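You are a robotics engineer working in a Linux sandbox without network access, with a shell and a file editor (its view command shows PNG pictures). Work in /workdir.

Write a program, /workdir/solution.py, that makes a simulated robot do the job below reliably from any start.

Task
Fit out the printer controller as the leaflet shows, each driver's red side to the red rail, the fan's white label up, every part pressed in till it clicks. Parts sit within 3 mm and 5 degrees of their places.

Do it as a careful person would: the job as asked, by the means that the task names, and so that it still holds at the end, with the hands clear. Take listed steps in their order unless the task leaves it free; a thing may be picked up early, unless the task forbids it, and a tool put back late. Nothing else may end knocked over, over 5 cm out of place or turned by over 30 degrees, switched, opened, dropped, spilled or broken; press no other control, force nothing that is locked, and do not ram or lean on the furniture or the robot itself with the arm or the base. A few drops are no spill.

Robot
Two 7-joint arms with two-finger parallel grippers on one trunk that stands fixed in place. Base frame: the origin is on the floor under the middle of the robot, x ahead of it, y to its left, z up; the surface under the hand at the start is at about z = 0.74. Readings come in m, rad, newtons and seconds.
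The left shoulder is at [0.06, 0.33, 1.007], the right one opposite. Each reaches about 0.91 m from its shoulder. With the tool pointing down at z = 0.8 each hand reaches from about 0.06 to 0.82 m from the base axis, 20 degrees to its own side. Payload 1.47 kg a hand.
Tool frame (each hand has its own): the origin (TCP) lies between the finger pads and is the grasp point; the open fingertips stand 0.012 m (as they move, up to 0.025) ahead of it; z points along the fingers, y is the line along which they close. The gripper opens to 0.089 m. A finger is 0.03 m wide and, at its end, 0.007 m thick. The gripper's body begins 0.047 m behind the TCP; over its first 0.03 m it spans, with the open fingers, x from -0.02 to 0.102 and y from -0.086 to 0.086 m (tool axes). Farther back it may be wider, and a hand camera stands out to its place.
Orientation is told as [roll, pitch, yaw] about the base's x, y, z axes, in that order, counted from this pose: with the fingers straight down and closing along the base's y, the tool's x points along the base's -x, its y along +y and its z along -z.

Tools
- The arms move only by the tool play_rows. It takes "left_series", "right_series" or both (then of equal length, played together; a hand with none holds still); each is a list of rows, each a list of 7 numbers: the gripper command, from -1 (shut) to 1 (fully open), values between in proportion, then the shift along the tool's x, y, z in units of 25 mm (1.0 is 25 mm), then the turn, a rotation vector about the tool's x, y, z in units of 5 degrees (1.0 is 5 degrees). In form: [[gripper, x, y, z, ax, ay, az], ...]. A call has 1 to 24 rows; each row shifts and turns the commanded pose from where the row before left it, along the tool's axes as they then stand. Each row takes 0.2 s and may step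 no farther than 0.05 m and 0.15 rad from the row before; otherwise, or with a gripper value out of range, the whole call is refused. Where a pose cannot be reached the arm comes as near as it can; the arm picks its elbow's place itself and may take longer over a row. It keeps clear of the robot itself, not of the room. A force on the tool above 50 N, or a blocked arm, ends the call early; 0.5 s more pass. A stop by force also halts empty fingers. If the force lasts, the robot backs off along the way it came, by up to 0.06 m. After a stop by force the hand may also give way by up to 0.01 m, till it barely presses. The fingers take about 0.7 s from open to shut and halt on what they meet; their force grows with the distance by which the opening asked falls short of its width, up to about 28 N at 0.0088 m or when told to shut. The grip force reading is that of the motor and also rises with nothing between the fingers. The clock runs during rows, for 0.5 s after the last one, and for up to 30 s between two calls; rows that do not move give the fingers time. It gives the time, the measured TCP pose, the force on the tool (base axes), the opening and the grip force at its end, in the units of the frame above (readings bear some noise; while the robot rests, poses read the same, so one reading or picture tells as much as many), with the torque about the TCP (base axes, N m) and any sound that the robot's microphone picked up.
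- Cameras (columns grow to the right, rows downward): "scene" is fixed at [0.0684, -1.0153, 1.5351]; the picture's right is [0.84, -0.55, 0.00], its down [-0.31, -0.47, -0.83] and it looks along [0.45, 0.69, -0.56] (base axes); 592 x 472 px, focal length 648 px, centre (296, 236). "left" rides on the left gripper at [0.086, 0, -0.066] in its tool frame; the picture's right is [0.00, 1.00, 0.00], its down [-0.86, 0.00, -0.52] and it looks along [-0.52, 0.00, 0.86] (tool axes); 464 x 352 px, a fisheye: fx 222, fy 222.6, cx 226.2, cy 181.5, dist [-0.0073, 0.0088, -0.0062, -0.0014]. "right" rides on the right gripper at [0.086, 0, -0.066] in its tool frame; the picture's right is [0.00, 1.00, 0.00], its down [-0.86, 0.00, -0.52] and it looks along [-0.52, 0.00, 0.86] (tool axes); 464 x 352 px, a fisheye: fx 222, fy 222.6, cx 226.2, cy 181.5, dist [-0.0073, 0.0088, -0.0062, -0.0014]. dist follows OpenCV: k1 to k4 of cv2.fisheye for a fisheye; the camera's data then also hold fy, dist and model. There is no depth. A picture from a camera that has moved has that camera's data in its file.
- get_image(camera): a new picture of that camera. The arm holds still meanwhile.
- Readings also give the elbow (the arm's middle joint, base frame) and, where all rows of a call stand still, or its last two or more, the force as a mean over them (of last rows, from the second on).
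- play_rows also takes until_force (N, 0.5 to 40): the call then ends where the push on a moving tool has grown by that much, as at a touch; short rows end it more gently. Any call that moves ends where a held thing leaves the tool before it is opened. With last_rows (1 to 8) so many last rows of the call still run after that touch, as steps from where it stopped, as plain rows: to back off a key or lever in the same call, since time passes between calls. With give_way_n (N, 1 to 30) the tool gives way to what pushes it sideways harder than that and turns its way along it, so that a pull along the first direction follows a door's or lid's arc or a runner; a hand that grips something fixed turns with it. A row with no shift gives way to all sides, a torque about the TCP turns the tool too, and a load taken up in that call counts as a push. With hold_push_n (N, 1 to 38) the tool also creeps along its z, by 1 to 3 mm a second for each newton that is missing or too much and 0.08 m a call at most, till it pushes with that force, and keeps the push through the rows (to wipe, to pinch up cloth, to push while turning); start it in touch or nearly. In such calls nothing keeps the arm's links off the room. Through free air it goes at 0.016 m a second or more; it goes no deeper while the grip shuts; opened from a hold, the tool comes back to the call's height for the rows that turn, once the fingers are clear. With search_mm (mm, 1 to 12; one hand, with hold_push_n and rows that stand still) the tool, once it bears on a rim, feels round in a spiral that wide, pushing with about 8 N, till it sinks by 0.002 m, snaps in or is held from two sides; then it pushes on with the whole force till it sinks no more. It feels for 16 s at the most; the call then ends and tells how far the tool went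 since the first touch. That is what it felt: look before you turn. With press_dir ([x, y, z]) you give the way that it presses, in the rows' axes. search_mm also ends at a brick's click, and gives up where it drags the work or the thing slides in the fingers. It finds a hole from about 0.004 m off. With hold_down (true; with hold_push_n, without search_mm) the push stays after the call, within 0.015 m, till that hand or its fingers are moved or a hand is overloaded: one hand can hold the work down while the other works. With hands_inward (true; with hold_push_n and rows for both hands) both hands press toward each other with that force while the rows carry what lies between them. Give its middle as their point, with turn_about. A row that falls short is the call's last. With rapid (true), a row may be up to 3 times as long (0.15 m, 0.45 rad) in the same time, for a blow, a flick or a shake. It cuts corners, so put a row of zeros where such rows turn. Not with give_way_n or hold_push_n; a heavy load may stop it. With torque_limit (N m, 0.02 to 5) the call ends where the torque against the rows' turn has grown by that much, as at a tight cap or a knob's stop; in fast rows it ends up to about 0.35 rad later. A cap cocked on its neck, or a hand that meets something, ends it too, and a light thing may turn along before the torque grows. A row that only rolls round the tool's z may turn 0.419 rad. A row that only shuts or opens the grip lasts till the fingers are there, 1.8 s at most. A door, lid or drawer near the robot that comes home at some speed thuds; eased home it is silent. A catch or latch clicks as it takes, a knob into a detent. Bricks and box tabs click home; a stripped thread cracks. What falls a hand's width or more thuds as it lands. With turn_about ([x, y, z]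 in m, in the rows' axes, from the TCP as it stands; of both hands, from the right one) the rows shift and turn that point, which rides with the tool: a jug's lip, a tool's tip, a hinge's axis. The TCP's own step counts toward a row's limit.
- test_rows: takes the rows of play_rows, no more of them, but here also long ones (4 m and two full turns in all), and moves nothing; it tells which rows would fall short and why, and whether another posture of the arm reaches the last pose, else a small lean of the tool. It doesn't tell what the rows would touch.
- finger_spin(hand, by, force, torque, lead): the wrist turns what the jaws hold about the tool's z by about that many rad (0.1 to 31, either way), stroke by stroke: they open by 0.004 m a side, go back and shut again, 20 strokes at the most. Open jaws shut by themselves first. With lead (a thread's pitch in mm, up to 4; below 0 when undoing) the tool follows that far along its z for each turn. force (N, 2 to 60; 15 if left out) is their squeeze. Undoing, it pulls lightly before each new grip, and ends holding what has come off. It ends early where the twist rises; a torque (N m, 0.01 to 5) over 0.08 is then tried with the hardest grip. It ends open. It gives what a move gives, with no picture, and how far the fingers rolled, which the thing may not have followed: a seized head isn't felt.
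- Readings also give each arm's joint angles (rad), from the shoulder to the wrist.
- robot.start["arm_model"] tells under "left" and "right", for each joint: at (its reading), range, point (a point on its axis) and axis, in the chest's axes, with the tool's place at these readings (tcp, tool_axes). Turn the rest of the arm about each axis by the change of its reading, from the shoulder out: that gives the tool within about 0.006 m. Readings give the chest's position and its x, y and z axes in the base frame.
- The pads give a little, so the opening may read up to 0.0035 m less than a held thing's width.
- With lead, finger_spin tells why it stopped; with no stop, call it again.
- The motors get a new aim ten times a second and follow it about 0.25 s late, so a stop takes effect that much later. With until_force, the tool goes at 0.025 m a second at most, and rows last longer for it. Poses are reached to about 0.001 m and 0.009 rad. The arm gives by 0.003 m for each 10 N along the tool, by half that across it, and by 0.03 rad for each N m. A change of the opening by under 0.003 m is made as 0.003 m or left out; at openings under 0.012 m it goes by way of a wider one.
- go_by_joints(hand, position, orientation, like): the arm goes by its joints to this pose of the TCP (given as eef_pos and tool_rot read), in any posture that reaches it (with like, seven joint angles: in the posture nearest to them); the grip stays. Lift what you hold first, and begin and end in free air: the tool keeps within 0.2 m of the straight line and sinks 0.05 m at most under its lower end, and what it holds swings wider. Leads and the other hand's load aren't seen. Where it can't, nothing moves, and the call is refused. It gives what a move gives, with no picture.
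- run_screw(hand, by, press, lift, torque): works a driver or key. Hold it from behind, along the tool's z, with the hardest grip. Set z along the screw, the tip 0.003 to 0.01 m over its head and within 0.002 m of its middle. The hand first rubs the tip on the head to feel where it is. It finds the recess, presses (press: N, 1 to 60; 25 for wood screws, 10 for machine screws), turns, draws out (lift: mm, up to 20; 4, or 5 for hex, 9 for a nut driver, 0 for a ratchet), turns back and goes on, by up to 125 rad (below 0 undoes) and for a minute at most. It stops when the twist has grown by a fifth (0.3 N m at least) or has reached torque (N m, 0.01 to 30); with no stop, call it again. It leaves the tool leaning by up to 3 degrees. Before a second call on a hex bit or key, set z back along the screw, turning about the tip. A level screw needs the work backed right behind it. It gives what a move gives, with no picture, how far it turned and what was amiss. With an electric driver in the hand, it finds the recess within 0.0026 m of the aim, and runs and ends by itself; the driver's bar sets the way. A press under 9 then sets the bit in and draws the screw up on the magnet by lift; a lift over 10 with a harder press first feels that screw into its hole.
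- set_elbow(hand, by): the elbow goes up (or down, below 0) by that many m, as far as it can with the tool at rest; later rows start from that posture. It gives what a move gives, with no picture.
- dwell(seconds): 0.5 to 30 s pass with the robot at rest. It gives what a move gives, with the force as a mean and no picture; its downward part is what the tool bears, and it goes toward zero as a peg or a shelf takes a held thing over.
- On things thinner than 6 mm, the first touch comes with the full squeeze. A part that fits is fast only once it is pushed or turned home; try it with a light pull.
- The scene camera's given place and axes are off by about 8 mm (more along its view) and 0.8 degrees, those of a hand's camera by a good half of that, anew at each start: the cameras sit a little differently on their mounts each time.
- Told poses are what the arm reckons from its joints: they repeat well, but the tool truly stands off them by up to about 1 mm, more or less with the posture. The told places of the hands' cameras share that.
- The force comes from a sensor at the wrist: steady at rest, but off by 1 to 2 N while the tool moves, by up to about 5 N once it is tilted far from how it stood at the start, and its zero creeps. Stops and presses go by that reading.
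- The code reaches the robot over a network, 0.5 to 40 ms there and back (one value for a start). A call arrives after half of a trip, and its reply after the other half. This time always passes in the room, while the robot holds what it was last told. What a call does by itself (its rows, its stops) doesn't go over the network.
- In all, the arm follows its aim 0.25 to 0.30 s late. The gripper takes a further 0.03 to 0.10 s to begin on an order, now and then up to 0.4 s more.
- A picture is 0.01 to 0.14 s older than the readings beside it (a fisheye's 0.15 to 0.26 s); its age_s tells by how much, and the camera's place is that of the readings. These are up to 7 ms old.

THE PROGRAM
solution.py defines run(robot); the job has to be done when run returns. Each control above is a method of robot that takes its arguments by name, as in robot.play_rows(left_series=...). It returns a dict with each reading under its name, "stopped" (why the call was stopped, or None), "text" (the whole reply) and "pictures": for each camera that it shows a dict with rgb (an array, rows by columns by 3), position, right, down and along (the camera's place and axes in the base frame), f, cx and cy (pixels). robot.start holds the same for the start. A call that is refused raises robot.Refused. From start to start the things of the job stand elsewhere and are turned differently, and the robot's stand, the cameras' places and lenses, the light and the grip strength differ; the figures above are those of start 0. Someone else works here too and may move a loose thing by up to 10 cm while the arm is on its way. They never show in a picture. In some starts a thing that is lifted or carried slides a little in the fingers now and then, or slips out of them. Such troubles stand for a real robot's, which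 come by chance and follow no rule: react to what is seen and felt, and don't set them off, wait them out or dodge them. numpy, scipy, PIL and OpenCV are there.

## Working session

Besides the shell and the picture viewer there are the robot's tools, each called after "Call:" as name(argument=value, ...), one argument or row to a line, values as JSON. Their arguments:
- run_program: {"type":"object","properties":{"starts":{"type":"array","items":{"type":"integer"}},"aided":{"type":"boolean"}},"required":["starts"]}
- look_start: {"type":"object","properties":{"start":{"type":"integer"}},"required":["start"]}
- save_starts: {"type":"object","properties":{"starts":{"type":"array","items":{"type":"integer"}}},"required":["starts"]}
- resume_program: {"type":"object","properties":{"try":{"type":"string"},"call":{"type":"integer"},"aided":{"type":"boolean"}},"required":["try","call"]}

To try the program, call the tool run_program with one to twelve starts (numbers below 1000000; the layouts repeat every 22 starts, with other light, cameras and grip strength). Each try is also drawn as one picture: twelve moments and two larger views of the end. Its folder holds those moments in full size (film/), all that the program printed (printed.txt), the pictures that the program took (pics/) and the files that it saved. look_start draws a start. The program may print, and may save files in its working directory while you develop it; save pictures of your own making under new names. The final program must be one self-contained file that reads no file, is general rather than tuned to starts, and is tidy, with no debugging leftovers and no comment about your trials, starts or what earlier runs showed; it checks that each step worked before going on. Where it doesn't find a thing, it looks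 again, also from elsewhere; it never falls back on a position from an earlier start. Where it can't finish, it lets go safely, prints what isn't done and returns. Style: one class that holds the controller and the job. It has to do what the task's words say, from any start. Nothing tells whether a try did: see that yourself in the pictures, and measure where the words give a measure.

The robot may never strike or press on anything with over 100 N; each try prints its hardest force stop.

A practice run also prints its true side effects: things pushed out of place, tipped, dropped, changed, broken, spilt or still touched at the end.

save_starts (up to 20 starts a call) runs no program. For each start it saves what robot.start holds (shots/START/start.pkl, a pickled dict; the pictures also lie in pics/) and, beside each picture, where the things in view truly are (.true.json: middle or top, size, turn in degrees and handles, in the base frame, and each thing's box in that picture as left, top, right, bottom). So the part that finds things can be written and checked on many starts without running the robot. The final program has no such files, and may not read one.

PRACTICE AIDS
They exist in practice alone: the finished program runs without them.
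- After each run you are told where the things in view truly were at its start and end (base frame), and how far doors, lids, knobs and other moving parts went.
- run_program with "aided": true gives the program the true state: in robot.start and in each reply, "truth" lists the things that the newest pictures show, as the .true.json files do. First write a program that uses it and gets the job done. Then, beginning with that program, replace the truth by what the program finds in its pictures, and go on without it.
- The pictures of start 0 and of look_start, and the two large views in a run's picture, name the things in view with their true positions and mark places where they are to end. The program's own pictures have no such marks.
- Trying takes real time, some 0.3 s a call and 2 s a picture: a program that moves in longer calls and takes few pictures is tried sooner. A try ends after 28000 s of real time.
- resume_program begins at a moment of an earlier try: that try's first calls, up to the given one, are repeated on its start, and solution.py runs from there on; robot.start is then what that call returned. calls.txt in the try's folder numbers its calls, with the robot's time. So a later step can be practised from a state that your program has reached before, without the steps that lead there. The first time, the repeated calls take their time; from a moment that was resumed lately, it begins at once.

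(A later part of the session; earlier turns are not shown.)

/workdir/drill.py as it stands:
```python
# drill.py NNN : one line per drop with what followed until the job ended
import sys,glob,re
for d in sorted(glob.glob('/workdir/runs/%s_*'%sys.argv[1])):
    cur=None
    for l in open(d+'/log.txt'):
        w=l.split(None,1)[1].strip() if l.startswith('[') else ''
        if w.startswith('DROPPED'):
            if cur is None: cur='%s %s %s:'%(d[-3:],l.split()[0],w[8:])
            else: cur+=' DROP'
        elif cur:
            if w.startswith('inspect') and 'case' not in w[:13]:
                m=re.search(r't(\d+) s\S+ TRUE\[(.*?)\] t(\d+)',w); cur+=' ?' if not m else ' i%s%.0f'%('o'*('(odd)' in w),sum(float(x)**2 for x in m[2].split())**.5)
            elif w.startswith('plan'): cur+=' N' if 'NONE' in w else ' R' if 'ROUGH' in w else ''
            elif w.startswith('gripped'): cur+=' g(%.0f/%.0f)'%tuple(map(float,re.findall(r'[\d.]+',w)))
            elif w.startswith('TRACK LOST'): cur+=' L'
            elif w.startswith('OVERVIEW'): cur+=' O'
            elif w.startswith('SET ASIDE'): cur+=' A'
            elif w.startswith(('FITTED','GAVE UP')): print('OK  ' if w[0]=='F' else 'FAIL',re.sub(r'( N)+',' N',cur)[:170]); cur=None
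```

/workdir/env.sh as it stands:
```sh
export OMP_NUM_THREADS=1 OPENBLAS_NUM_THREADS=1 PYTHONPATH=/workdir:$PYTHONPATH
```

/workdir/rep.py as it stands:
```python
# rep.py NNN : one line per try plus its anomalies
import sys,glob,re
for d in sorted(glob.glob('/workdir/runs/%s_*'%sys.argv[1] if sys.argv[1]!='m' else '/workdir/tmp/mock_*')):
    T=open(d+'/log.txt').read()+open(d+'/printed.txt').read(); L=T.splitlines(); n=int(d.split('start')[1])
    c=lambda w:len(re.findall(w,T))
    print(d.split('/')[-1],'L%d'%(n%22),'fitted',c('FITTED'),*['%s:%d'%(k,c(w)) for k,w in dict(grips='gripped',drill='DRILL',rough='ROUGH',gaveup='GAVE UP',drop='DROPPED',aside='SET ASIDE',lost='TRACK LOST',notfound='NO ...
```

Call:
run_program(
  starts=[308,309,310,311,312,314,316,318,319,320,322,326],
  aided=true,
)

```text
start 308: the program ran to its end; ended at 2597 s after 1560 calls; force stops 0; side effects: none; picture: runs/022_start308/film.png
truly, at the start (base frame, m): controller case middle [0.506, -0.087, 0.759], turned -21.0 degrees; driver module middle [0.741, -0.33, 0.76], turned 149.0 degrees; driver module middle [0.482, -0.32, 0.748], turned -62.0 degrees; driver module middle [0.614, -0.224, 0.76], turned 163.0 degrees; driver module middle [0.462, -0.241, 0.748], turned 35.0 degrees; driver module middle [0.563, -0.375, 0.76], turned -169.0 degrees; terminal plug middle [0.653, -0.437, 0.751], turned -6.0 degrees; terminal plug middle [0.751, -0.383, 0.758], turned 13.0 degrees; terminal plug middle [0.764, -0.257, 0.758], turned -57.0 degrees; flat fuse middle [0.578, 0.012, 0.755], turned 10.0 degrees; flat fuse middle [0.525, 0.09, 0.755], turned -132.0 degrees; wifi module middle [0.554, 0.145, 0.767], turned -90.0 degrees; controller lid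 middle [0.721, 0.162, 0.774], turned 120.0 degrees; lid fan middle [0.741, -0.061, 0.762], turned -22.0 degrees; microfibre cloth middle [0.658, -0.563, 0.76], its own corners [[0.646, -0.548, 0.741], [0.603, -0.633, 0.741], [0.73, -0.577, 0.741], [0.723, -0.46, 0.741]], 22% lying open; controller kit board middle [0.659, -0.09, 0.75], turned -90.0 degrees
truly, at the end (base frame, m): controller case middle [0.611, -0.086, 0.762], turned -21.0 degrees; controller lid middle [0.611, -0.086, 0.788], turned 159.0 degrees; lid fan middle [0.611, -0.086, 0.809], turned 159.0 degrees; microfibre cloth middle [0.658, -0.563, 0.76], its own corners [[0.646, -0.548, 0.741], [0.603, -0.633, 0.741], [0.73, -0.577, 0.741], [0.723, -0.46, 0.741]], 22% lying open
All parts are fitted.
calls 1560 pics 227 cpu 489 clock 2596.6 MB 368 real 3918

start 309: the program ran to its end; ended at 3104 s after 1819 calls; force stops 0; side effects: none; picture: runs/022_start309/film.png
truly, at the start (base frame, m): controller case middle [0.653, 0.018, 0.762], turned -91.0 degrees; driver module middle [0.822, -0.199, 0.76], turned -115.0 degrees; driver module middle [0.517, -0.058, 0.748], turned -133.0 degrees; driver module middle [0.713, -0.284, 0.76], turned -71.0 degrees; driver module middle [0.53, 0.05, 0.748], turned -142.0 degrees; driver module middle [0.812, -0.24, 0.76], turned -104.0 degrees; terminal plug middle [0.699, -0.215, 0.758], turned 99.0 degrees; terminal plug middle [0.718, -0.329, 0.749], turned -133.0 degrees; terminal plug middle [0.782, -0.279, 0.758], turned 63.0 degrees; flat fuse middle [0.613, 0.33, 0.755], turned 132.0 degrees; flat fuse middle [0.59, 0.157, 0.755], turned 4.0 degrees; wifi module middle [0.611, 0.254, 0.767], turned -91.0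 degrees; controller lid middle [0.71, 0.294, 0.774], turned -92.0 degrees; lid fan middle [0.81, -0.088, 0.762], turned -21.0 degrees
truly, at the end (base frame, m): controller case middle [0.628, 0.019, 0.762], turned -91.0 degrees; controller lid middle [0.628, 0.019, 0.788], turned -91.0 degrees; lid fan middle [0.628, 0.019, 0.809], turned 179.0 degrees
All parts are fitted.
calls 1819 pics 269 cpu 611 clock 3104.3 MB 370 real 4535

start 310: the program ran to its end; ended at 3056 s after 1738 calls; force stops 0; side effects: none; picture: runs/022_start310/film.png
truly, at the start (base frame, m): controller case middle [0.497, -0.057, 0.758], turned 47.0 degrees; driver module middle [0.544, -0.347, 0.76], turned 48.0 degrees; driver module middle [0.524, -0.286, 0.76], turned -110.0 degrees; driver module middle [0.611, -0.259, 0.76], turned 7.0 degrees; driver module middle [0.467, -0.206, 0.748], turned 143.0 degrees; driver module middle [0.742, -0.272, 0.76], turned 114.0 degrees; terminal plug middle [0.659, -0.28, 0.758], turned -116.0 degrees; terminal plug middle [0.687, -0.369, 0.758], turned 127.0 degrees; terminal plug middle [0.732, -0.203, 0.758], turned -32.0 degrees; flat fuse middle [0.534, 0.225, 0.755], turned -41.0 degrees; flat fuse middle [0.587, 0.083, 0.755], turned 86.0 degrees; wifi module middle [0.561, 0.178, 0.767], turned -91.0 degrees; controller lid middle [0.716, 0.217, 0.774], turned -96.0 degrees; lid fan middle [0.727, -0.156, 0.762], turned -94.0 degrees; controller kit board middle [0.661, -0.059, 0.75], turned -91.0 degrees
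truly, at the end (base frame, m): controller case middle [0.597, -0.076, 0.762], turned 45.0 degrees; controller lid middle [0.597, -0.076, 0.788], turned -135.0 degrees; lid fan middle [0.597, -0.076, 0.809], turned -45.0 degrees; microfibre cloth middle [0.658, -0.513, 0.76], its own corners [[0.646, -0.498, 0.741], [0.603, -0.583, 0.741], [0.73, -0.527, 0.741], [0.723, -0.41, 0.741]], 22% lying open
All parts are fitted.
calls 1738 pics 262 cpu 749 clock 3055.6 MB 391 real 4787

start 311: the program ran to its end; ended at 3842 s after 2040 calls; force stops 1, the hardest at 92 N; side effects: none; picture: runs/022_start311/film.png
truly, at the start (base frame, m): controller case middle [0.443, -0.085, 0.757], turned 12.0 degrees; driver module middle [0.69, -0.237, 0.76], turned 38.0 degrees; driver module middle [0.412, 0.057, 0.748], turned -99.0 degrees; driver module middle [0.554, -0.324, 0.76], turned -165.0 degrees; driver module middle [0.45, -0.185, 0.748], turned -141.0 degrees; driver module middle [0.613, -0.359, 0.76], turned -83.0 degrees; terminal plug middle [0.652, -0.211, 0.758], turned -148.0 degrees; terminal plug middle [0.665, -0.31, 0.758], turned -119.0 degrees; terminal plug middle [0.567, -0.188, 0.758], turned 3.0 degrees; flat fuse middle [0.447, 0.046, 0.743], turned 174.0 degrees; flat fuse middle [0.476, 0.086, 0.755], turned 43.0 degrees; wifi module middle [0.511, 0.187, 0.767], turned -91.0 degrees; controller lid middle [0.642, 0.151, 0.774], turned 149.0 degrees; lid fan middle [0.702, -0.126, 0.762], turned 74.0 degrees; controller kit board middle [0.613, -0.049, 0.75], turned -91.0 degrees
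truly, at the end (base frame, m): 
Not fitted: ['fan']
calls 2040 pics 304 cpu 1082 clock 3841.8 MB 368 real 5940

start 312: the program ran to its end; ended at 2315 s after 1401 calls; force stops 0; side effects: none; picture: runs/022_start312/film.png
truly, at the start (base frame, m): controller case middle [0.599, 0.01, 0.762], turned -90.0 degrees; driver module middle [0.766, -0.196, 0.76], turned 149.0 degrees; driver module middle [0.494, -0.151, 0.748], turned -73.0 degrees; driver module middle [0.698, -0.311, 0.76], turned -8.0 degrees; driver module middle [0.478, 0.097, 0.748], turned 63.0 degrees; driver module middle [0.616, -0.296, 0.76], turned 180.0 degrees; terminal plug middle [0.722, -0.204, 0.758], turned 109.0 degrees; terminal plug middle [0.818, -0.127, 0.75], turned 1.0 degrees; terminal plug middle [0.723, -0.171, 0.758], turned -4.0 degrees; flat fuse middle [0.5, 0.073, 0.743], turned -69.0 degrees; flat fuse middle [0.505, 0.281, 0.743], turned -170.0 degrees; wifi module middle [0.554, 0.245, 0.767], turned -90.0 degrees; controller lid middle [0.705, 0.261, 0.774], turned -161.0 degrees; lid fan middle [0.722, 0.073, 0.762], turned 75.0 degrees; controller kit board middle [0.659, 0.01, 0.75], turned -90.0 degrees
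truly, at the end (base frame, m): controller case middle [0.6, 0.009, 0.762], turned -90.0 degrees; controller lid middle [0.6, 0.009, 0.788], turned 90.0 degrees; lid fan middle [0.6, 0.009, 0.809], turned 0.0 degrees
All parts are fitted.
calls 1401 pics 201 cpu 430 clock 2315.3 MB 344 real 3453

start 314: the program ran to its end; ended at 2955 s after 1681 calls; force stops 0; side effects: none; picture: runs/022_start314/film.png
truly, at the start (base frame, m): controller case middle [0.43, -0.038, 0.757], turned 157.0 degrees; driver module middle [0.712, -0.24, 0.76], turned -86.0 degrees; driver module middle [0.441, -0.245, 0.748], turned 102.0 degrees; driver module middle [0.742, -0.188, 0.76], turned -14.0 degrees; driver module middle [0.456, 0.077, 0.748], turned -49.0 degrees; driver module middle [0.569, -0.085, 0.76], turned 6.0 degrees; terminal plug middle [0.624, -0.176, 0.758], turned 26.0 degrees; terminal plug middle [0.54, -0.312, 0.758], turned -10.0 degrees; terminal plug middle [0.673, -0.214, 0.758], turned -122.0 degrees; flat fuse middle [0.479, 0.245, 0.755], turned -92.0 degrees; flat fuse middle [0.536, 0.299, 0.755], turned -16.0 degrees; wifi module middle [0.505, 0.22, 0.767], turned -90.0 degrees; controller lid middle [0.683, 0.177, 0.774], turned 90.0 degrees; lid fan middle [0.579, -0.016, 0.762], turned 177.0 degrees; controller kit board middle [0.611, -0.015, 0.75], turned -90.0 degrees
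truly, at the end (base frame, m): controller case middle [0.366, -0.038, 0.75], turned 158.0 degrees; controller lid middle [0.366, -0.038, 0.776], turned -22.0 degrees; lid fan middle [0.366, -0.038, 0.797], turned -113.0 degrees; microfibre cloth middle [0.608, -0.513, 0.76], its own corners [[0.596, -0.498, 0.741], [0.553, -0.582, 0.741], [0.68, -0.527, 0.741], [0.673, -0.41, 0.741]], 22% lying open
All parts are fitted.
calls 1681 pics 253 cpu 651 clock 2955.2 MB 369 real 4377

start 316: the program ran to its end; ended at 4300 s after 2288 calls; force stops 1, the hardest at 50 N; side effects: none; picture: runs/022_start316/film.png
truly, at the start (base frame, m): controller case middle [0.649, -0.04, 0.762], turned -90.0 degrees; driver module middle [0.733, -0.329, 0.76], turned 7.0 degrees; driver module middle [0.5, -0.212, 0.748], turned -138.0 degrees; driver module middle [0.769, -0.328, 0.76], turned 47.0 degrees; driver module middle [0.545, -0.096, 0.748], turned -88.0 degrees; driver module middle [0.826, -0.236, 0.76], turned 97.0 degrees; terminal plug middle [0.772, -0.185, 0.758], turned 33.0 degrees; terminal plug middle [0.7, -0.279, 0.758], turned -72.0 degrees; terminal plug middle [0.604, -0.325, 0.758], turned 50.0 degrees; flat fuse middle [0.545, -0.13, 0.743], turned -126.0 degrees; flat fuse middle [0.518, 0.097, 0.743], turned -180.0 degrees; wifi module middle [0.604, 0.195, 0.767], turned -90.0 degrees; controller lid middle [0.751, 0.195, 0.774], turned 45.0 degrees; lid fan middle [0.8, -0.112, 0.762], turned 14.0 degrees
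truly, at the end (base frame, m): controller case middle [0.602, -0.021, 0.761], turned -91.0 degrees; controller lid middle [0.602, -0.021, 0.787], turned 89.0 degrees; lid fan middle [0.601, -0.021, 0.808], turned -91.0 degrees
All parts are fitted.
calls 2288 pics 347 cpu 1128 clock 4299.8 MB 376 real 6247

start 318: the program ran to its end; ended at 3697 s after 2050 calls; force stops 0; side effects: none; picture: runs/022_start318/film.png
truly, at the start (base frame, m): controller case middle [0.457, -0.023, 0.759], turned -4.0 degrees; driver module middle [0.678, -0.245, 0.76], turned 81.0 degrees; driver module middle [0.429, -0.104, 0.748], turned -76.0 degrees; driver module middle [0.496, -0.327, 0.76], turned -72.0 degrees; driver module middle [0.435, -0.268, 0.748], turned -59.0 degrees; driver module middle [0.602, -0.233, 0.76], turned -70.0 degrees; terminal plug middle [0.669, -0.359, 0.758], turned -71.0 degrees; terminal plug middle [0.706, -0.332, 0.758], turned 136.0 degrees; terminal plug middle [0.624, -0.347, 0.758], turned 139.0 degrees; flat fuse middle [0.51, -0.112, 0.755], turned -19.0 degrees; flat fuse middle [0.44, 0.073, 0.743], turned 123.0 degrees; wifi module middle [0.504, 0.195, 0.767], turned -90.0 degrees; controller lid middle [0.611, 0.184, 0.774], turned 93.0 degrees; lid fan middle [0.722, -0.153, 0.762], turned -29.0 degrees; controller kit board middle [0.609, -0.04, 0.75], turned -90.0 degrees
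truly, at the end (base frame, m): controller case middle [0.563, -0.04, 0.762], turned -11.0 degrees; controller lid middle [0.563, -0.04, 0.788], turned -11.0 degrees; lid fan middle [0.563, -0.04, 0.809], turned 79.0 degrees; microfibre cloth middle [0.608, -0.513, 0.76], its own corners [[0.596, -0.498, 0.741], [0.553, -0.582, 0.741], [0.68, -0.527, 0.741], [0.673, -0.41, 0.741]], 22% lying open
Not fitted: ['wifi module']
calls 2050 pics 344 cpu 1009 clock 3697.4 MB 391 real 5645

start 319: the program ran to its end; ended at 7846 s after 4110 calls; force stops 0; side effects: cb driver on the floor; picture: runs/022_start319/film.png
truly, at the start (base frame, m): controller case middle [0.699, 0.06, 0.762], turned -90.0 degrees; driver module middle [0.719, 0.174, 0.76], turned 9.0 degrees; driver module middle [0.589, -0.071, 0.748], turned -124.0 degrees; driver module middle [0.779, -0.227, 0.76], turned 116.0 degrees; driver module middle [0.586, 0.122, 0.748], turned 101.0 degrees; driver module middle [0.728, -0.164, 0.76], turned -174.0 degrees; terminal plug middle [0.758, -0.266, 0.758], turned -13.0 degrees; terminal plug middle [0.742, -0.214, 0.758], turned -83.0 degrees; terminal plug middle [0.837, -0.199, 0.758], turned 103.0 degrees; flat fuse middle [0.59, 0.2, 0.743], turned 12.0 degrees; flat fuse middle [0.608, -0.023, 0.743], turned -170.0 degrees; wifi module middle [0.654, 0.295, 0.767], turned -90.0 degrees; controller lid middle [0.768, 0.3, 0.774], turned -45.0 degrees; lid fan middle [0.83, -0.053, 0.762], turned -41.0 degrees
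truly, at the end (base frame, m): controller case middle [0.547, 0.083, 0.75], turned -91.0 degrees; flat fuse middle [0.605, 0.182, 0.743], turned -7.0 degrees; controller lid middle [0.547, 0.083, 0.776], turned -91.0 degrees; lid fan middle [0.547, 0.083, 0.797], turned 89.0 degrees
Not fitted: ['blue driver', 'red fuse']
calls 4110 pics 815 cpu 2619 clock 7846.2 MB 375 real 10086

start 320: the program ran to its end; ended at 2171 s after 1342 calls; force stops 0; side effects: none; picture: runs/022_start320/film.png
truly, at the start (base frame, m): controller case middle [0.584, 0.001, 0.762], turned 5.0 degrees; driver module middle [0.657, -0.338, 0.748], turned -92.0 degrees; driver module middle [0.52, -0.108, 0.76], turned -115.0 degrees; driver module middle [0.747, -0.261, 0.76], turned -32.0 degrees; driver module middle [0.492, -0.178, 0.748], turned 40.0 degrees; driver module middle [0.542, -0.293, 0.76], turned -59.0 degrees; terminal plug middle [0.78, -0.212, 0.758], turned -46.0 degrees; terminal plug middle [0.659, -0.187, 0.758], turned 115.0 degrees; terminal plug middle [0.732, -0.194, 0.758], turned 14.0 degrees; flat fuse middle [0.574, 0.148, 0.755], turned 85.0 degrees; flat fuse middle [0.463, -0.025, 0.743], turned -159.0 degrees; wifi module middle [0.554, 0.245, 0.767], turned -90.0 degrees; controller lid middle [0.708, 0.19, 0.774], turned 87.0 degrees; lid fan middle [0.715, -0.025, 0.762], turned 105.0 degrees; controller kit board middle [0.659, 0.01, 0.75], turned -90.0 degrees; microfibre cloth middle [0.658, -0.463, 0.76], its own corners [[0.646, -0.448, 0.741], [0.603, -0.533, 0.741], [0.73, -0.477, 0.741], [0.723, -0.36, 0.741]], 22% lying open
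truly, at the end (base frame, m): controller case middle [0.599, 0.008, 0.762], turned 4.0 degrees; controller lid middle [0.599, 0.008, 0.788], turned -176.0 degrees; lid fan middle [0.599, 0.008, 0.809], turned -176.0 degrees
All parts are fitted.
calls 1342 pics 190 cpu 374 clock 2170.6 MB 341 real 3246

start 322: the program ran to its end; ended at 2189 s after 1288 calls; force stops 0; side effects: none; picture: runs/022_start322/film.png
truly, at the start (base frame, m): controller case middle [0.53, -0.034, 0.76], turned -8.0 degrees; driver module middle [0.788, -0.258, 0.76], turned -46.0 degrees; driver module middle [0.535, -0.184, 0.76], turned -98.0 degrees; driver module middle [0.695, -0.315, 0.76], turned -139.0 degrees; driver module middle [0.49, -0.206, 0.748], turned 25.0 degrees; driver module middle [0.754, -0.182, 0.76], turned 156.0 degrees; terminal plug middle [0.632, -0.201, 0.758], turned -132.0 degrees; terminal plug middle [0.561, -0.32, 0.758], turned 33.0 degrees; terminal plug middle [0.73, -0.243, 0.758], turned 64.0 degrees; flat fuse middle [0.55, -0.136, 0.755], turned -41.0 degrees; flat fuse middle [0.558, 0.064, 0.755], turned 7.0 degrees; wifi module middle [0.562, 0.212, 0.767], turned -90.0 degrees; controller lid middle [0.702, 0.186, 0.774], turned 119.0 degrees; lid fan middle [0.729, -0.093, 0.762], turned 129.0 degrees; microfibre cloth middle [0.658, -0.513, 0.76], its own corners [[0.646, -0.498, 0.741], [0.603, -0.583, 0.741], [0.73, -0.527, 0.741], [0.723, -0.41, 0.741]], 22% lying open; controller kit board middle [0.669, -0.022, 0.75], turned -90.0 degrees
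truly, at the end (base frame, m): controller case middle [0.422, -0.034, 0.75], turned -8.0 degrees; controller lid middle [0.422, -0.034, 0.776], turned -8.0 degrees; lid fan middle [0.422, -0.034, 0.797], turned 82.0 degrees; microfibre cloth middle [0.658, -0.513, 0.76], its own corners [[0.646, -0.498, 0.741], [0.603, -0.583, 0.741], [0.73, -0.527, 0.741], [0.723, -0.41, 0.741]], 22% lying open
All parts are fitted.
calls 1288 pics 186 cpu 401 clock 2189.3 MB 372 real 3189

start 326: the program ran to its end; ended at 3828 s after 2193 calls; force stops 0; side effects: none; picture: runs/022_start326/film.png
truly, at the start (base frame, m): controller case middle [0.699, -0.14, 0.762], turned -90.0 degrees; driver module middle [0.866, -0.299, 0.76], turned -102.0 degrees; driver module middle [0.59, -0.258, 0.748], turned 127.0 degrees; driver module middle [0.765, -0.34, 0.76], turned 103.0 degrees; driver module middle [0.591, -0.156, 0.748], turned 52.0 degrees; driver module middle [0.715, -0.033, 0.76], turned 176.0 degrees; terminal plug middle [0.71, -0.46, 0.758], turned 135.0 degrees; terminal plug middle [0.834, -0.419, 0.758], turned -5.0 degrees; terminal plug middle [0.661, -0.392, 0.758], turned -85.0 degrees; flat fuse middle [0.569, -0.029, 0.743], turned -153.0 degrees; flat fuse middle [0.605, -0.112, 0.743], turned 24.0 degrees; wifi module middle [0.654, 0.095, 0.767], turned -90.0 degrees; controller lid middle [0.744, 0.101, 0.774], turned -104.0 degrees; lid fan middle [0.833, -0.225, 0.762], turned 163.0 degrees
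truly, at the end (base frame, m): 
Not fitted: ['fan']
calls 2193 pics 326 cpu 862 clock 3827.9 MB 364 real 5545
```

```bash
cd /workdir; . ./env.sh; python rep.py 022 | cut -c1-200; python drill.py 022
```

```text
022_start308 L0 fitted 13 grips:45 drill:6 rough:4 drop:8 aside:10 none:3 over:2 refused:3 tfail:2 stop:2 case:1 | calls 1560 pics 227 cpu 489 clock 2596.6 MB 368 real 3918 | 
022_start309 L1 fitted 13 grips:49 drill:6 rough:13 drop:6 aside:11 notfound:3 none:2 over:3 refused:5 stop:2 case:1 | calls 1819 pics 269 cpu 611 clock 3104.3 MB 370 real 4535 | 
022_start310 L2 fitted 13 grips:47 drill:6 rough:12 drop:6 aside:12 notfound:3 none:3 over:2 refused:2 stop:1 noclick:1 case:1 | calls 1738 pics 262 cpu 749 clock 3055.6 MB 391 real 4787 | 
022_start311 L3 fitted 12 grips:52 drill:6 rough:8 gaveup:1 drop:6 aside:21 lost:1 none:3 over:2 refused:2 stop:1 noclick:12 case:1 | calls 2040 pics 304 cpu 1082 clock 3841.8 MB 368 real 5940 | Not f
022_start312 L4 fitted 13 grips:43 drill:6 rough:5 drop:6 aside:8 lost:1 notfound:1 over:2 stop:1 | calls 1401 pics 201 cpu 430 clock 2315.3 MB 344 real 3453 | 
022_start314 L6 fitted 13 grips:44 drill:5 rough:8 drop:9 aside:11 notfound:2 none:4 over:3 refused:3 tfail:4 stop:5 case:1 | calls 1681 pics 253 cpu 651 clock 2955.2 MB 369 real 4377 | 
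022_start316 L8 fitted 13 grips:57 drill:6 rough:19 drop:6 aside:15 lost:1 notfound:2 none:5 over:3 refused:2 stop:1 noclick:4 case:1 | calls 2288 pics 347 cpu 1128 clock 4299.8 MB 376 real 6247 | 
022_start318 L10 fitted 12 grips:45 drill:5 rough:12 gaveup:1 drop:7 aside:12 notfound:7 none:14 over:2 refused:1 tfail:2 stop:3 noclick:1 case:1 | calls 2050 pics 344 cpu 1009 clock 3697.4 MB 391 rea
022_start319 L11 fitted 11 grips:46 drill:3 rough:4 gaveup:2 drop:10 aside:10 lost:1 notfound:179 none:16 over:24 refused:2 tfail:7 stop:9 case:7 | calls 4110 pics 815 cpu 2619 clock 7846.2 MB 375 rea
022_start320 L12 fitted 13 grips:42 drill:6 rough:5 drop:6 aside:8 none:1 over:2 refused:1 case:1 | calls 1342 pics 190 cpu 374 clock 2170.6 MB 341 real 3246 | 
022_start322 L14 fitted 13 grips:38 drill:6 rough:11 drop:6 aside:9 over:2 refused:1 case:1 | calls 1288 pics 186 cpu 401 clock 2189.3 MB 372 real 3189 | 
022_start326 L18 fitted 12 grips:61 drill:6 rough:2 gaveup:1 drop:12 aside:23 over:5 refused:3 tfail:6 stop:9 noclick:9 case:4 | calls 2193 pics 326 cpu 862 clock 3827.9 MB 364 real 5545 | Not fitted:
OK   308 [153/27] blue driver: i1 g(14/14) g(14/14)
OK   308 [765/104] red fuse: i1 i1 N i1 i1 i1 i1 N i1 i0 i1 i1 N i1 i1 R R g(19/20) A g(19/19) i1 g(6/5)
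OK   308 [1040/152] blue fuse: i1 i1 g(6/5) g(6/5)
OK   308 [1140/167] wifi module: io1 io0 R R g(25/24) A i0 g(25/24) i0 g(5/5)
OK   308 [1269/187] lid: i2 g(47/47)
OK   308 [1357/199] fan: io0 io1 g(20/20) g(40/40) i0 g(40/40) A DROP i1 i1 g(40/40) A DROP i1 i1 g(40/40) g(40/40)
OK   309 [758/106] red fuse: i2 i2 R R g(13/20) A i1 g(19/19) i1 g(5/5)
OK   309 [950/134] blue fuse: io2 io2 R R g(19/19) A i1 g(19/19) g(19/19) g(6/5)
OK   309 [1100/155] wifi module: i2 i2 N i2 i2 i2 i2 R N i1 i1 i2 i2 R R g(0/25) i1 i1 i2 i2 R R g(0/26) i1 i1 i1 i2 R R g(25/25) A g(25/24) i1 g(6/5)
OK   309 [1546/227] fan: io3 io3 R R g(43/43) A i1 g(40/40) A DROP i8 io3 ? ? g(44/40) io2 io1 g(49/40) A i1 g(40/40) i1 g(40/40) A DROP i2 i2 g(40/40)
OK   310 [630/89] red fuse: i3 io1 R R g(0/19) i2 i1 i1 i1 R R g(20/20) A g(19/19) g(6/5)
OK   310 [854/123] blue fuse: i1 i0 N i1 i1 i1 i0 N i0 i0 i0 i1 N i0 i0 R R g(19/20) A g(19/19) g(19/19) g(5/5)
OK   310 [1111/168] wifi module: io2 io2 R R g(25/25) A i1 g(25/24) i1 g(6/5)
OK   310 [1281/193] fan: i1 i1 g(40/40) A DROP i8 i6 ? ? ? g(24/40) io2 io1 g(0/40) io2 io2 R R io9 io8 R R g(20/33) A i1 g(40/40) i1 g(40/40) A DROP i1 g(40/40) A i1 i1 g(40/
OK   311 [748/103] red fuse: i2 i2 R R g(20/20) A g(19/19) g(6/5)
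OK   311 [908/128] blue fuse: i2 i2 N i2 i2 i2 i2 R N i1 i1 i2 i2 R N i1 i1 R R g(19/19) A g(19/19) g(6/5)
OK   311 [1152/173] wifi module: io1 io2 R R g(25/25) A i1 g(25/24) i0 g(6/5)
FAIL 311 [1314/196] fan: io1 io1 g(40/40) g(40/40) A DROP i1 g(40/40) i1 g(40/40) i0 g(40/40) A DROP i1 g(40/40) A ? ? g(40/40) A ? ? ? g(40/40) A i1 i2 g(40/40) A ? ? g(40/40
OK   312 [760/108] red fuse: i1 i1 g(6/5) i1 g(6/5)
OK   312 [909/129] blue fuse: i1 i1 R R R g(19/21) A g(19/19) g(19/19) g(6/5)
OK   312 [1056/149] wifi module: io0 io1 g(28/28) g(6/5) i1 g(5/5)
OK   312 [1210/172] fan: i2 i2 g(22/40) io1 io2 g(40/40) g(40/40) A DROP i2 i1 g(40/40) A DROP i2 i2 g(40/40)
OK   314 [161/34] blue driver: i0 g(21/21) i1 g(14/14)
OK   314 [498/75] yellow driver: i1 g(21/21) i1 g(14/14)
OK   314 [778/112] red fuse: i1 g(19/19) i1 g(19/19) g(6/5)
OK   314 [899/129] blue fuse: i1 g(19/19) i2 g(5/5) i2 g(5/5) A DROP i1 i1 N i1 i1 R R g(0/19) i1 i1 i2 i2 R N i1 i1 R R R g(18/19) A g(19/19) g(6/5)
OK   314 [1226/181] wifi module: i1 i1 N i1 i1 i1 i1 N i1 i1 i2 i2 R R g(25/25) A i1 g(25/24) i1 g(6/5)
OK   314 [1508/228] fan: i1 i1 g(40/40) A DROP i1 i1 g(40/40) A DROP ? i2 g(40/40) i1 g(40/40)
OK   316 [771/105] red fuse: i2 i2 R R g(0/19) i2 i2 i2 i2 R R g(0/23) i2 i2 i2 i2 R R g(0/22) i1 i1 i3 i3 R R g(19/19) A g(19/19) g(5/5)
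OK   316 [1130/161] blue fuse: i1 i1 N i1 i1 i2 i2 N i2 i2 i2 i2 N i2 i2 i2 i2 N i2 i2 i2 i2 R N i3 i3 R R R g(0/19) i0 i0 R R R g(19/19) A g(19/19) i1 g(5/5)
OK   316 [1529/236] wifi module: io1 io1 R R g(25/26) A i1 g(25/24) i1 g(5/5)
OK   316 [1720/263] fan: io11 io2 L io7 io1 g(12/40) io7 io6 R R g(20/34) A i1 g(40/40) i2 g(40/40) A DROP ? i1 i1 g(40/40) g(40/40) A DROP i1 g(40/40) A i3 i3 g(40/40) A i3 i
OK   318 [656/92] red fuse: i0 i0 N i0 i0 i1 i1 N i0 i1 i1 i1 N i1 i1 i1 i1 N i1 i1 R R g(0/19) i1 i1 R R R g(19/19) A g(19/19) i1 g(5/5)
OK   318 [1021/159] blue fuse: i1 g(6/5) i1 g(6/5) A DROP ? g(6/5) g(6/5) g(6/5)
FAIL 318 [1183/182] wifi module: io1 io1 N io1 io1 R N io1 io0 R R N io1 io1 N io1 io1 R R g(0/20) i1 i1 i1 i1 N i1 i1 i1 i1 N i1 i1 i2 i0 N i0 i0 i1 i1 N i1 i1 i1 i1 N i1 i1 
OK   318 [1704/289] fan: io1 i9 ? ? ? g(0/40) i9 i2 g(23/40) A i0 g(40/40) g(40/40) A DROP io2 io1 ? ? ? ? R R g(43/44) A i1 g(40/40) A DROP i1 i1 g(40/40) A i1 i1 g(40/40)
OK   319 [122/24] blue driver: io0 io1 L i2 g(14/14) A DROP ? ? ? O ? ? ? ? ? ? O ? ? ? ? ? ? ? ? ? O ? ? ? ? ? ? ? ? ? i1 g(14/14) O ? ? ? ? ? ? O ? ? ? ? ? ? ? ? ? O ? ? ? ?
OK   319 [2953/636] plug: i1 g(18/17) g(13/13)
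OK   319 [3069/650] plug: i1 g(18/17) i1 g(13/13)
OK   319 [3417/711] blue fuse: i1 i0 ? ? ? ? ? ? g(19/19) g(19/19) g(6/5) A DROP io1 io1 ? ? ? ? ? ? g(5/5) i1 g(6/5) g(6/5)
OK   319 [3744/765] wifi module: io1 io1 g(28/28) i0 g(25/24) i0 g(5/5)
OK   319 [3940/793] fan: i1 g(40/40) A DROP i1 g(40/40) A DROP ? g(40/40) i1 g(40/40) i1 g(40/40)
OK   320 [708/96] red fuse: i2 i2 N i2 i2 i2 i2 R R g(19/19) A g(19/19) g(6/5)
OK   320 [906/127] blue fuse: i2 i2 R R R g(20/19) A g(19/19) g(19/19) g(6/5)
OK   320 [1051/147] wifi module: i1 i1 g(6/5) i1 g(5/5)
OK   320 [1210/171] fan: i1 i1 g(40/40) A DROP i1 g(40/40) g(40/40) A DROP i1 g(40/40)
OK   322 [664/93] red fuse: i1 i1 R R R R g(21/22) A g(19/19) i1 g(5/5)
OK   322 [827/117] blue fuse: io2 io2 R R g(0/20) i1 i1 R R R g(24/24) A g(19/19) g(6/5)
OK   322 [988/140] wifi module: io1 io1 R R g(26/26) A i2 g(25/24) i1 g(6/5)
OK   322 [1159/165] fan: i1 i1 g(40/40) A DROP i1 i1 g(40/40) A DROP i0 i1 g(40/40)
OK   326 [267/46] blue driver: i1 g(17/16) i1 g(14/14)
OK   326 [482/75] yellow driver: i0 g(14/14) A g(14/14)
OK   326 [590/90] plug: i1 g(18/17) g(13/13)
OK   326 [849/123] red fuse: i1 i1 g(5/5) A DROP i1 g(19/19) i1 g(5/5)
OK   326 [1031/150] blue fuse: io1 io1 g(20/19) g(19/19) g(5/5)
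OK   326 [1269/189] wifi module: io1 io1 R R g(26/26) A i1 g(25/24) i1 g(5/5)
FAIL 326 [1499/221] fan: i1 i1 g(40/40) i1 g(40/40) A DROP i0 g(40/40) A DROP io3 i8 g(14/40) io5 io2 g(20/40) A i0 g(40/40) A DROP i1 g(40/40) i0 g(40/40) A i1 i1 i1 g(40/40)
```

```bash
cd /workdir; grep -A4 -h 'RAKED' runs/022_*/log.txt | grep 'RAKED\|inspect [rbw]' | cut -c1-120 | head -50; grep -B12 -A3 'force on the tool passed' runs/022_start31[16]/log.txt | cut -c14-200
```

```text
[817/115] RAKED red fuse [ 2.9 -5.7  2.6] y-170 [12.  -5.   2.5] y-180
[833/119] inspect red fuse@[618 -94 765] t90 s2.0 TRUE[-0.1 -0.2 -0.5] t90 | 0:t90:c48 -7:t90:c45 -23:t90:c46 o-42:t89:c
[869/126] RAKED red fuse [ 9.3 -4.   2.6] y-178 [12.  -5.   2.6] y-180
[885/130] inspect red fuse@[620 -95 765] t90 s2.0 TRUE[ 0.5 -0.6 -0.2] t90 | 0:t90:c47 -18:t90:c48 -29:t90:c44 o-59:t88:
[1158/166] RAKED wifi module [ 8.7 -5.2  2.6] y-21 [12.  -5.   2.6] y0
[1174/170] inspect wifi module@[625   9 764] t89 s1.6 TRUE[ 0.9  1.  -1. ] t90 | 0:t89:c41 -4:t89:c42 o-94:t86:c43 o-102
[1221/178] RAKED wifi module [10.9 -3.5  2.5] y-8 [12.  -5.   2.5] y-0
[1237/182] inspect wifi module@[625   8 764] t89 s1.5 TRUE[ 0.8  1.2 -1.4] t90 | 0:t89:c45 o-75:t88:c46 o-82:t85:c46 o-1
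[1292/190] RAKED wifi module [ 3.9 -3.6  2.5] y-18 [12.  -5.   2.5] y-7
[1308/194] inspect wifi module@[625  11 764] t89 s1.6 TRUE[ 1.   1.4 -1.4] t90 | 0:t89:c46 o-96:t90:c46 o-112:t88:c46 o-
[1363/202] RAKED wifi module [ 6.5 -2.6  2.6] y-11 [12.  -5.   2.6] y-0
[1379/206] inspect wifi module@[625  11 764] t89 s1.4 TRUE[ 0.4  0.9 -1.1] t90 | 0:t89:c44 o-84:t87:c44 o-89:t88:c44 o-3
[696/101] RAKED red fuse [-46.5   2.2   4.9] y-177 [-17.3  -1.4   4.9] y-180
[709/105] inspect red fuse@[566 -92 767] t90 s1.8 TRUE[ 0.4 -0.8  0.1] t107 | 0:t90:c34 o-22:t99:c41 o-68:t89:c35 o-176:
[907/134] RAKED blue fuse [ 9.1 -3.7  2.5] y120 [10.6 -4.4  2.5] y156
[921/138] inspect blue fuse@[605 -60 765] t90 s1.9 TRUE[-0.5 -0.2  0. ] t90 | 0:t90:c52 -15:t89:c51 -31:t89:c50 o-69:t88
[957/145] RAKED blue fuse [11.5 -4.6  2.7] y151 [12.  -5.   2.7] y180
[971/149] inspect blue fuse@[606 -60 765] t90 s2.0 TRUE[0.4 0.  0.3] t90 | 0:t90:c41 o-37:t87:c42 o-59:t87:c41 o-95:t80:
[960/139] RAKED blue fuse [-9.2 -4.6  2.4] y-11 [12.  -5.   2.3] y-4
[974/143] inspect blue fuse@[564 -71 763] t89 s2.2 TRUE[-0.4  0.8 -2.2] t90 | 0:t89:c57 -48:t90:c55 o-75:t89:c56 o-143:t
[1015/151] RAKED blue fuse [ 9.6 -4.1  2.4] y-5 [12.  -5.   2.4] y0
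[1029/155] inspect blue fuse@[566 -70 763] t89 s2.2 TRUE[-0.9  0.7 -2.2] t90 | 0:t89:c49 o-92:t89:c46 o-106:t82:c41 o-17
[1072/158] RAKED blue fuse [14.2 -2.5  2.3] y-176 [12.  -5.   2.3] y-180
[1086/162] inspect blue fuse@[357 -31 751] t89 s1.9 TRUE[-0.4  0.3 -1.6] t90 | 0:t89:c52 o-69:t90:c50 o-97:t84:c50 o-116
[1285/192] RAKED wifi module [18.2 -3.2  2.5] y179 [12.  -5.   2.5] y180
[1301/196] inspect wifi module@[354 -30 752] t90 s1.5 TRUE[-0.2 -0.1 -1. ] t90 | 0:t90:c44 o-75:t86:c45 o-101:t90:c45 o-
[1343/203] RAKED wifi module [15.  -3.8  2.3] y180 [12.  -5.   2.4] y180
[1357/207] inspect wifi module@[355 -30 751] t88 s1.8 TRUE[-0.6  0.1 -1.9] t90 | 0:t88:c47 o-78:t84:c49 o-153:t90:c47 o-
[845/117] RAKED red fuse [-1.3 -2.4  2.6] y-52 [12.  -5.   2.5] y-36
[861/121] inspect red fuse@[613 -23 763] t90 s2.1 TRUE[ 0.9 -0.9 -1.8] t90 | 0:t90:c57 -5:t90:c55 o-37:t84:c58 o-64:t80:
[916/129] RAKED red fuse [ 1.1 -0.9  2.6] y-37 [12.  -5.   2.5] y-15
[932/133] inspect red fuse@[613 -23 763] t90 s2.2 TRUE[ 0.1 -1.6 -1.6] t90 | 0:t90:c52 -20:t89:c51 o-67:t88:c54 o-70:t90
[987/141] RAKED red fuse [ 4.1 -1.4  2.4] y-25 [12.  -5.   2.3] y0
[1003/145] inspect red fuse@[612 -24 763] t89 s2.2 TRUE[ 0.4 -2.3 -1.8] t90 | 0:t89:c46 o-59:t87:c47 o-91:t90:c46 o-126:
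[1186/172] RAKED blue fuse [-13.7  -8.6   2.6] y-111 [12.  -5.   2.4] y-132
[1200/176] inspect blue fuse@[613 -22 764] t89 s2.0 TRUE[-0.4 -1.6 -1.4] t90 | 0:t89:c57 o-54:t90:c57 o-93:t86:c54 -96:t
[1236/183] RAKED blue fuse [ 7.  -3.9  2.7] y-133 [12.  -5.   2.7] y-161
[1252/187] inspect blue fuse@[613 -24 763] t90 s2.2 TRUE[ 0.3 -0.9 -1.7] t90 | 0:t90:c46 o-64:t87:c45 o-158:t94:c37 o-16
[1288/194] RAKED blue fuse [ 9.9 -3.8  2.5] y-156 [12.  -5.   2.5] y-180
[1302/198] inspect blue fuse@[613 -25 764] t90 s2.2 TRUE[-0.2 -1.3 -1.1] t90 | 0:t90:c49 o-74:t87:c47 o-97:t97:c47 o-134
[1338/205] RAKED blue fuse [10.9 -3.7  2.5] y-174 [12.  -5.   2.5] y180
[1354/209] inspect blue fuse@[613 -25 763] t90 s2.2 TRUE[ 0.1 -1.4 -1.9] t90 | 0:t90:c45 -46:t90:c43 o-67:t86:c46 o-69:t
[708/103] RAKED red fuse [-6.8 -3.   2.6] y133 [12.  -5.   2.6] y-180
[722/107] inspect red fuse@[558 -29 765] t90 s2.2 TRUE[ 0.4  0.4 -0.3] t90 | 0:t90:c51 o-56:t88:c52 o-61:t92:c52 o-89:t8
[758/114] RAKED red fuse [ 5.3 -5.3  2.5] y166 [12.  -5.   2.5] y180
[772/118] inspect red fuse@[564 -28 765] t90 s2.1 TRUE[ 1.   0.  -0.5] t90 | 0:t90:c38 -24:t90:c38 o-33:t87:c40 o-82:t93
[808/125] RAKED red fuse [10.4 -4.2  2.6] y175 [12.  -5.   2.6] y180
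[822/129] inspect red fuse@[565 -28 765] t89 s2.1 TRUE[-0.3  0.5  0. ] t90 | 0:t89:c41 o-57:t89:c41 o-69:t87:c41 o-82:t9
[1330/213] RAKED wifi module [-6.6 -1.7  2.6] y-75 [12.  -5.   2.7] y-52
[1344/217] inspect wifi module@[557 -25 765] t89 s1.4 TRUE[ 0.3  0.6 -0.3] t90 | 0:t89:c41 o-74:t89:c41 o-79:t89:c41 o-8
t311/log.txt-[1993/297]  plan fan right w40 [73  0  0]>[-167    1] t1 gap13.9 SEAT c1.5
t311/log.txt-[1997/298]   track fan@[ 371 -239  750] t0 s1.6  moved [ 0.3 -0.  -0.2] [-0.   0.  -0.1] s1.2 a1858 c0.48
t311/log.txt-[1997/298]  plan fan right w40 [73  0  0]>[-167    1] t1 gap13.9 SEAT c0.5
t311/log.txt-[2001/298]   lower [ 0.3 -0.3  0.2] [ 0.1 -0.1 -0.2] F [ 0.1  0.  -0.5]  w48.6
t311/log.txt-[2002/298]   gripped 40.0 want 40.0
t311/log.txt-[2007/299]   slide [-0.1 -0.2  0.8] TRUE[-0.3  0.3 -0.7] t179
t311/log.txt-[2007/299]   track lid@[504 -92 786] t1 s1.8 TRUE[ 0.2  0.6 -1.2] t1 moved [ 1.  -0.2  1.2] [-0.  -0.5 -0.1] s2.5 a12488 c0.44
t311/log.txt-[2010/299]   lower [-0.  -0.1  9.2] [ 0.2 -0.3 -0.2] F [-0.6  0.  -0.8] stop w40.0
t311/log.txt-[2011/299]   press 10 [-0.9 -0.5 -0.4] [-0.  -0.4 -0.2] F [-0.9 -0.1  9.5] 
t311/log.txt-[2012/299]   press 18 [-0.5 -0.3 -0.8] [-0.1 -0.2 -0.1] F [-1.9 -0.4 16.7] 
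t311/log.txt-[2013/299]   press 27 [-0.5 -0.7 -0.8] [ 0.2 -0.7 -0. ] F [-0.3 -0.5 24.4] 
t311/log.txt-[2014/299]   press 33 [-0.7 -0.5 -1.5] [ 0.8 -1.3 -0. ] F [-1.5 -0.8 31.9] 
t311/log.txt:[2015/299]    STOP play_rows stopped in row 4 (right hand): the force on the tool passed its limit at 92 N (the readings are from after the stop); the commanded pose is now t
t311/log.txt-[2015/299]   press 38 [-1.7 -0.8 -3.2] [ 0.4 -1.4  0.1] F [-1.   0.5  2.2] 
t311/log.txt-[2015/299] SET ASIDE fan w40.0
t311/log.txt-[2022/299]   lower [ 0.  -0.2 -4. ] [0.1 0.4 0.4] F [0.3 0.  0.1] stop w40.0

t316/log.txt-[1720/263] DROPPED fan
t316/log.txt-[1731/266] inspect fan(odd)@[619  -9 828] t111 s0.2 TRUE[ 4.  -1.2  9.9] t106 | o0:t111:c28 o-189:t65:c34 o-196:t68:c33 o-342:t66:c15 -372:t
t316/log.txt-[1742/268] inspect fan(odd)@[616  -8 816] t154 s0.9 TRUE[ 0.6 -0.1 -2. ] t106 | o0:t154:c28 o-311:t117:c23 o-313:t160:c25 -344:t179:c20 o-39
t316/log.txt-[1742/268]  plan fan left w40 [-164   15  -15]>[165  -5] t180 gap3.3 [431. 241.] c6.2
t316/log.txt-[1748/269]   TRACK LOST fan(odd)@[616  -9 817] t149 s0.9 TRUE[ 1.  -0.6 -1.3] t106 s-0.1 a1788 c0.10
t316/log.txt-[1756/271] inspect fan(odd)@[614 -12 824] t127 s0.9 TRUE[-0.5 -4.   5.9] t106 | o0:t127:c21 o-71:t154:c19 o-73:t129:c18 o-74:t124:c19 -105:t
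t316/log.txt-[1764/273] inspect fan(odd)@[615  -9 817] t165 s0.8 TRUE[ 0.1 -0.7 -0.7] t106 | o0:t165:c27 -25:t179:c31 -128:t179:c17 o-141:t142:c20 o-189:
t316/log.txt-[1764/273]  plan fan right w40 [131 -51 -20]>[180  45] t89 gap2.2 [421. 241.] c5.2
t316/log.txt-[1771/274]   track fan(odd)@[615  -8 817] t164 s0.8 TRUE[-0.1 -0.2 -1.1] t106 moved [-0.2  0.5 -0.4] [1.5 0.2 5.2] s2.1 a1304 c-0.00
t316/log.txt-[1771/274]  plan fan right w40 [135 -48 -20]>[-105   50] t89 gap1.5 [428. 231.] c4.1
t316/log.txt-[1775/274]   lower [-0.2  0.6  0.4] [-0.   0.1  0.4] F [ 0.2 -0.3 -0.4]  w49.3
t316/log.txt-[1776/274]   gripped 11.6 want 40.0
t316/log.txt:[1777/274]    STOP play_rows stopped in row 7 (right hand): the force on the tool passed its limit at 50 N (the readings are from after the stop); the commanded pose is now t
t316/log.txt-[1777/274] WEIGHT 0.5 -0.1
t316/log.txt-[1789/276] inspect fan(odd)@[614  -8 825] t112 s0.5 TRUE[0.  0.2 6.7] t109 | o0:t112:c27 o-167:t77:c32 o-268:t109:c29 o-496:t83:c23 -512:
t316/log.txt-[1797/278] inspect fan(odd)@[616 -10 823] t113 s0.8 TRUE[ 2.4 -2.2  4.7] t109 | o0:t113:c28 -29:t179:c18 o-67:t169:c20 o-110:t155:c24 o-178:
```

```bash
cd /workdir; . ./env.sh; sed -n '18,62p' runs/022_start319/log.txt | cut -c1-185; grep -h CLICK runs/0{19,20,21,22}_*/log.txt | awk '{print $3}' | sort -n | uniq -c
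```

```text
[42/10] case shift [-24.   8.   0.] []
[50/11]   track case@[698  60 761] t0 s2.0 TRUE[-0.7 -0.3 -1.5] t0 moved [-1.5 -0.8 -1.1] [ 0.6  0.3 -0.2] s1.9 a15086 c0.37
[53/11]   lower [ 0.  -0.1 -0.1] [ 0.2 -0.   0. ] F [ 0.   0.  -0.3]  w12.7
[55/11]   drag [ 0.3 -0.6 -0. ] [ 0.1 -0.2 -0. ] F [ 3.8 -1.8 -0.2]  w2.7
[56/11]   drag [ 0.1 -0.6 -0.6] [-0.  -0.2 -0. ] F [ 3.9 -1.8 -0.3]  w2.7
[59/11] OVERVIEW
[93/19] survey 
     yellow driver@[584 122 748] t102 s0.9 TRUE[-1.7 -0.2 -0.4] t103 
     plug@[ 758 -266  758] t89 s1.6 TRUE[0.4 0.4 0.4] t90 
     plug@[ 838 -199  758] t90 s1.5 TRUE[0.5 0.4 0.4] t90 
     plug@[ 743 -213  758] t89 s1.6 TRUE[0.7 0.8 0.4] t90 
     red fuse@[589 201 742] t90 s0.8 TRUE[-1.1  0.6 -0.6] t90 
     wifi module@[654 295 767] t0 s0.6 TRUE[-0.4 -0.1 -0. ] t0 
     fan@[829 -53 762] t0 s1.4 TRUE[-1.2 -0.2 -0. ] t0 
     case@[676  68 762] t0 s2.0 TRUE[ 1.1 -0.2 -0.2] t0 
     plug holder@[783 -77 756] t0 s1.0  
     plug holder@[ 783 -127  756] t0 s1.0  
     plug holder@[ 783 -177  756] t0 s1.0  
     fuse holder@[652 188 756] t0 s1.0  
     fuse holder@[652 238 756] t0 s1.0  
     wifi holder@[652 293 756] t0 s1.0 
[99/21] inspect case@[676  68 762] t0 s2.0 TRUE[ 1.2  0.  -0.3] t0 | 0:t0:c30
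[107/23] inspect blue driver@[589 -71 748] t102 s2.2 TRUE[ 0.  -0.3 -0.1] t103 | 0:t102:c41 o-12:t103:c44 o-13:t103:c44 o-23:t102:c43 -330:t1
[107/23]  plan blue driver right w14 [-124   58    0]>[105 -33] t11 gap3.3 [462. 239.] c4.2
[112/24]   track blue fuse@[608 -23 742] t90 s1.6 TRUE[-0.3 -0.1 -0.6] t90 moved [0.4 0.3 0. ] [-0.   0.  -0.5] s1.7 a335 c0.26
[112/24]   track blue driver@[589 -71 748] t102 s2.2 TRUE[-0.3 -0.4  0.1] t103 moved [-0.3 -0.1  0.2] [ 0.   0.  -0.4] s2.7 a400 c0.37
[112/24]  plan blue driver right w14 [-124   58    0]>[105 -33] t11 gap3.3 [462. 239.] c3.2
[116/24]   lower [-0.2  0.4 -0.2] [ 0.1 -0.  -0. ] F [ 0.3  1.2 -0.6]  w29.5
[117/24]   gripped 14.0 want 13.9
[120/24] REFUSED it found no way there; nothing moved
[122/24]    STOP go_by_joints stopped (right hand): the held thing left the tool; the commanded pose is now the measured one
[122/24]    TRAVEL FAILED right [466.7 219.9 799.8] [105 -33   0] at [495.9 175.  849.6] [136 -24 -20]
[122/24] SET ASIDE blue driver w0.0
[122/24] DROPPED blue driver
[141/28] inspect blue driver(odd)@[595 195 749] t82 s2.0 TRUE[-0.3  0.1  0.3] t81 | o0:t82:c40 o-1:t77:c40 o-2:t81:c40 o-17:t79:c41 -565:t102:c2
[151/30] inspect blue driver(odd)@[595 195 750] t81 s1.7 TRUE[ 0.  -0.1  0.7] t81 | o0:t81:c43 o-10:t78:c41 o-13:t83:c44 o-46:t80:c39 o-422:t80:
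[151/30]  plan blue driver right w14 [-93  41  -2]>[  0 -34] t6 gap6.3 [460. 241.] c4.6
[156/31]   TRACK LOST red fuse@[589 199 742] t90 s0.8 TRUE[-8.  18.3 -0.6] t90 s-0.6 a126 c0.01
[164/33] inspect red fuse@[598 181 742] t90 s2.0 TRUE[ 1.4 -0.4 -0.6] t90 | 0:t90:c37 o-28:t98:c39 o-66:t74:c34 -78:t89:c35 o-98:t75:c38
[164/33]   track blue driver(odd)@[596 195 750] t82 s1.7 TRUE[ 0.9 -0.5  1.4] t81 moved [ 0.9 -0.4  0.7] [ 0.9 -1.6  0.2] s2.2 a408 c0.44
[164/33]  plan blue driver right w14 [-91  42   0]>[  0 -34] t6 gap2.8 [460. 241.] c4.6
[169/34]   track blue driver(odd)@[596 194 750] t81 s1.7 TRUE[ 0.9 -0.6  1.1] t81 moved [-0.  -0.1 -0.3] [-0.9 -1.2 -0.2] s2.1 a405 c0.42
[169/34]  plan blue driver right w14 [-90  41   2]>[  0 -34] t6 gap3.0 [460. 241.] c3.5
[173/34]   lower [-0.1  0.3  0.6] [ 0.  -0.5 -0.4] F [-0.3  0.6 -0.4]  w24.8
[174/34]   gripped 14.0 want 13.9
     10 10
    181 18
    337 27
     42 33
```

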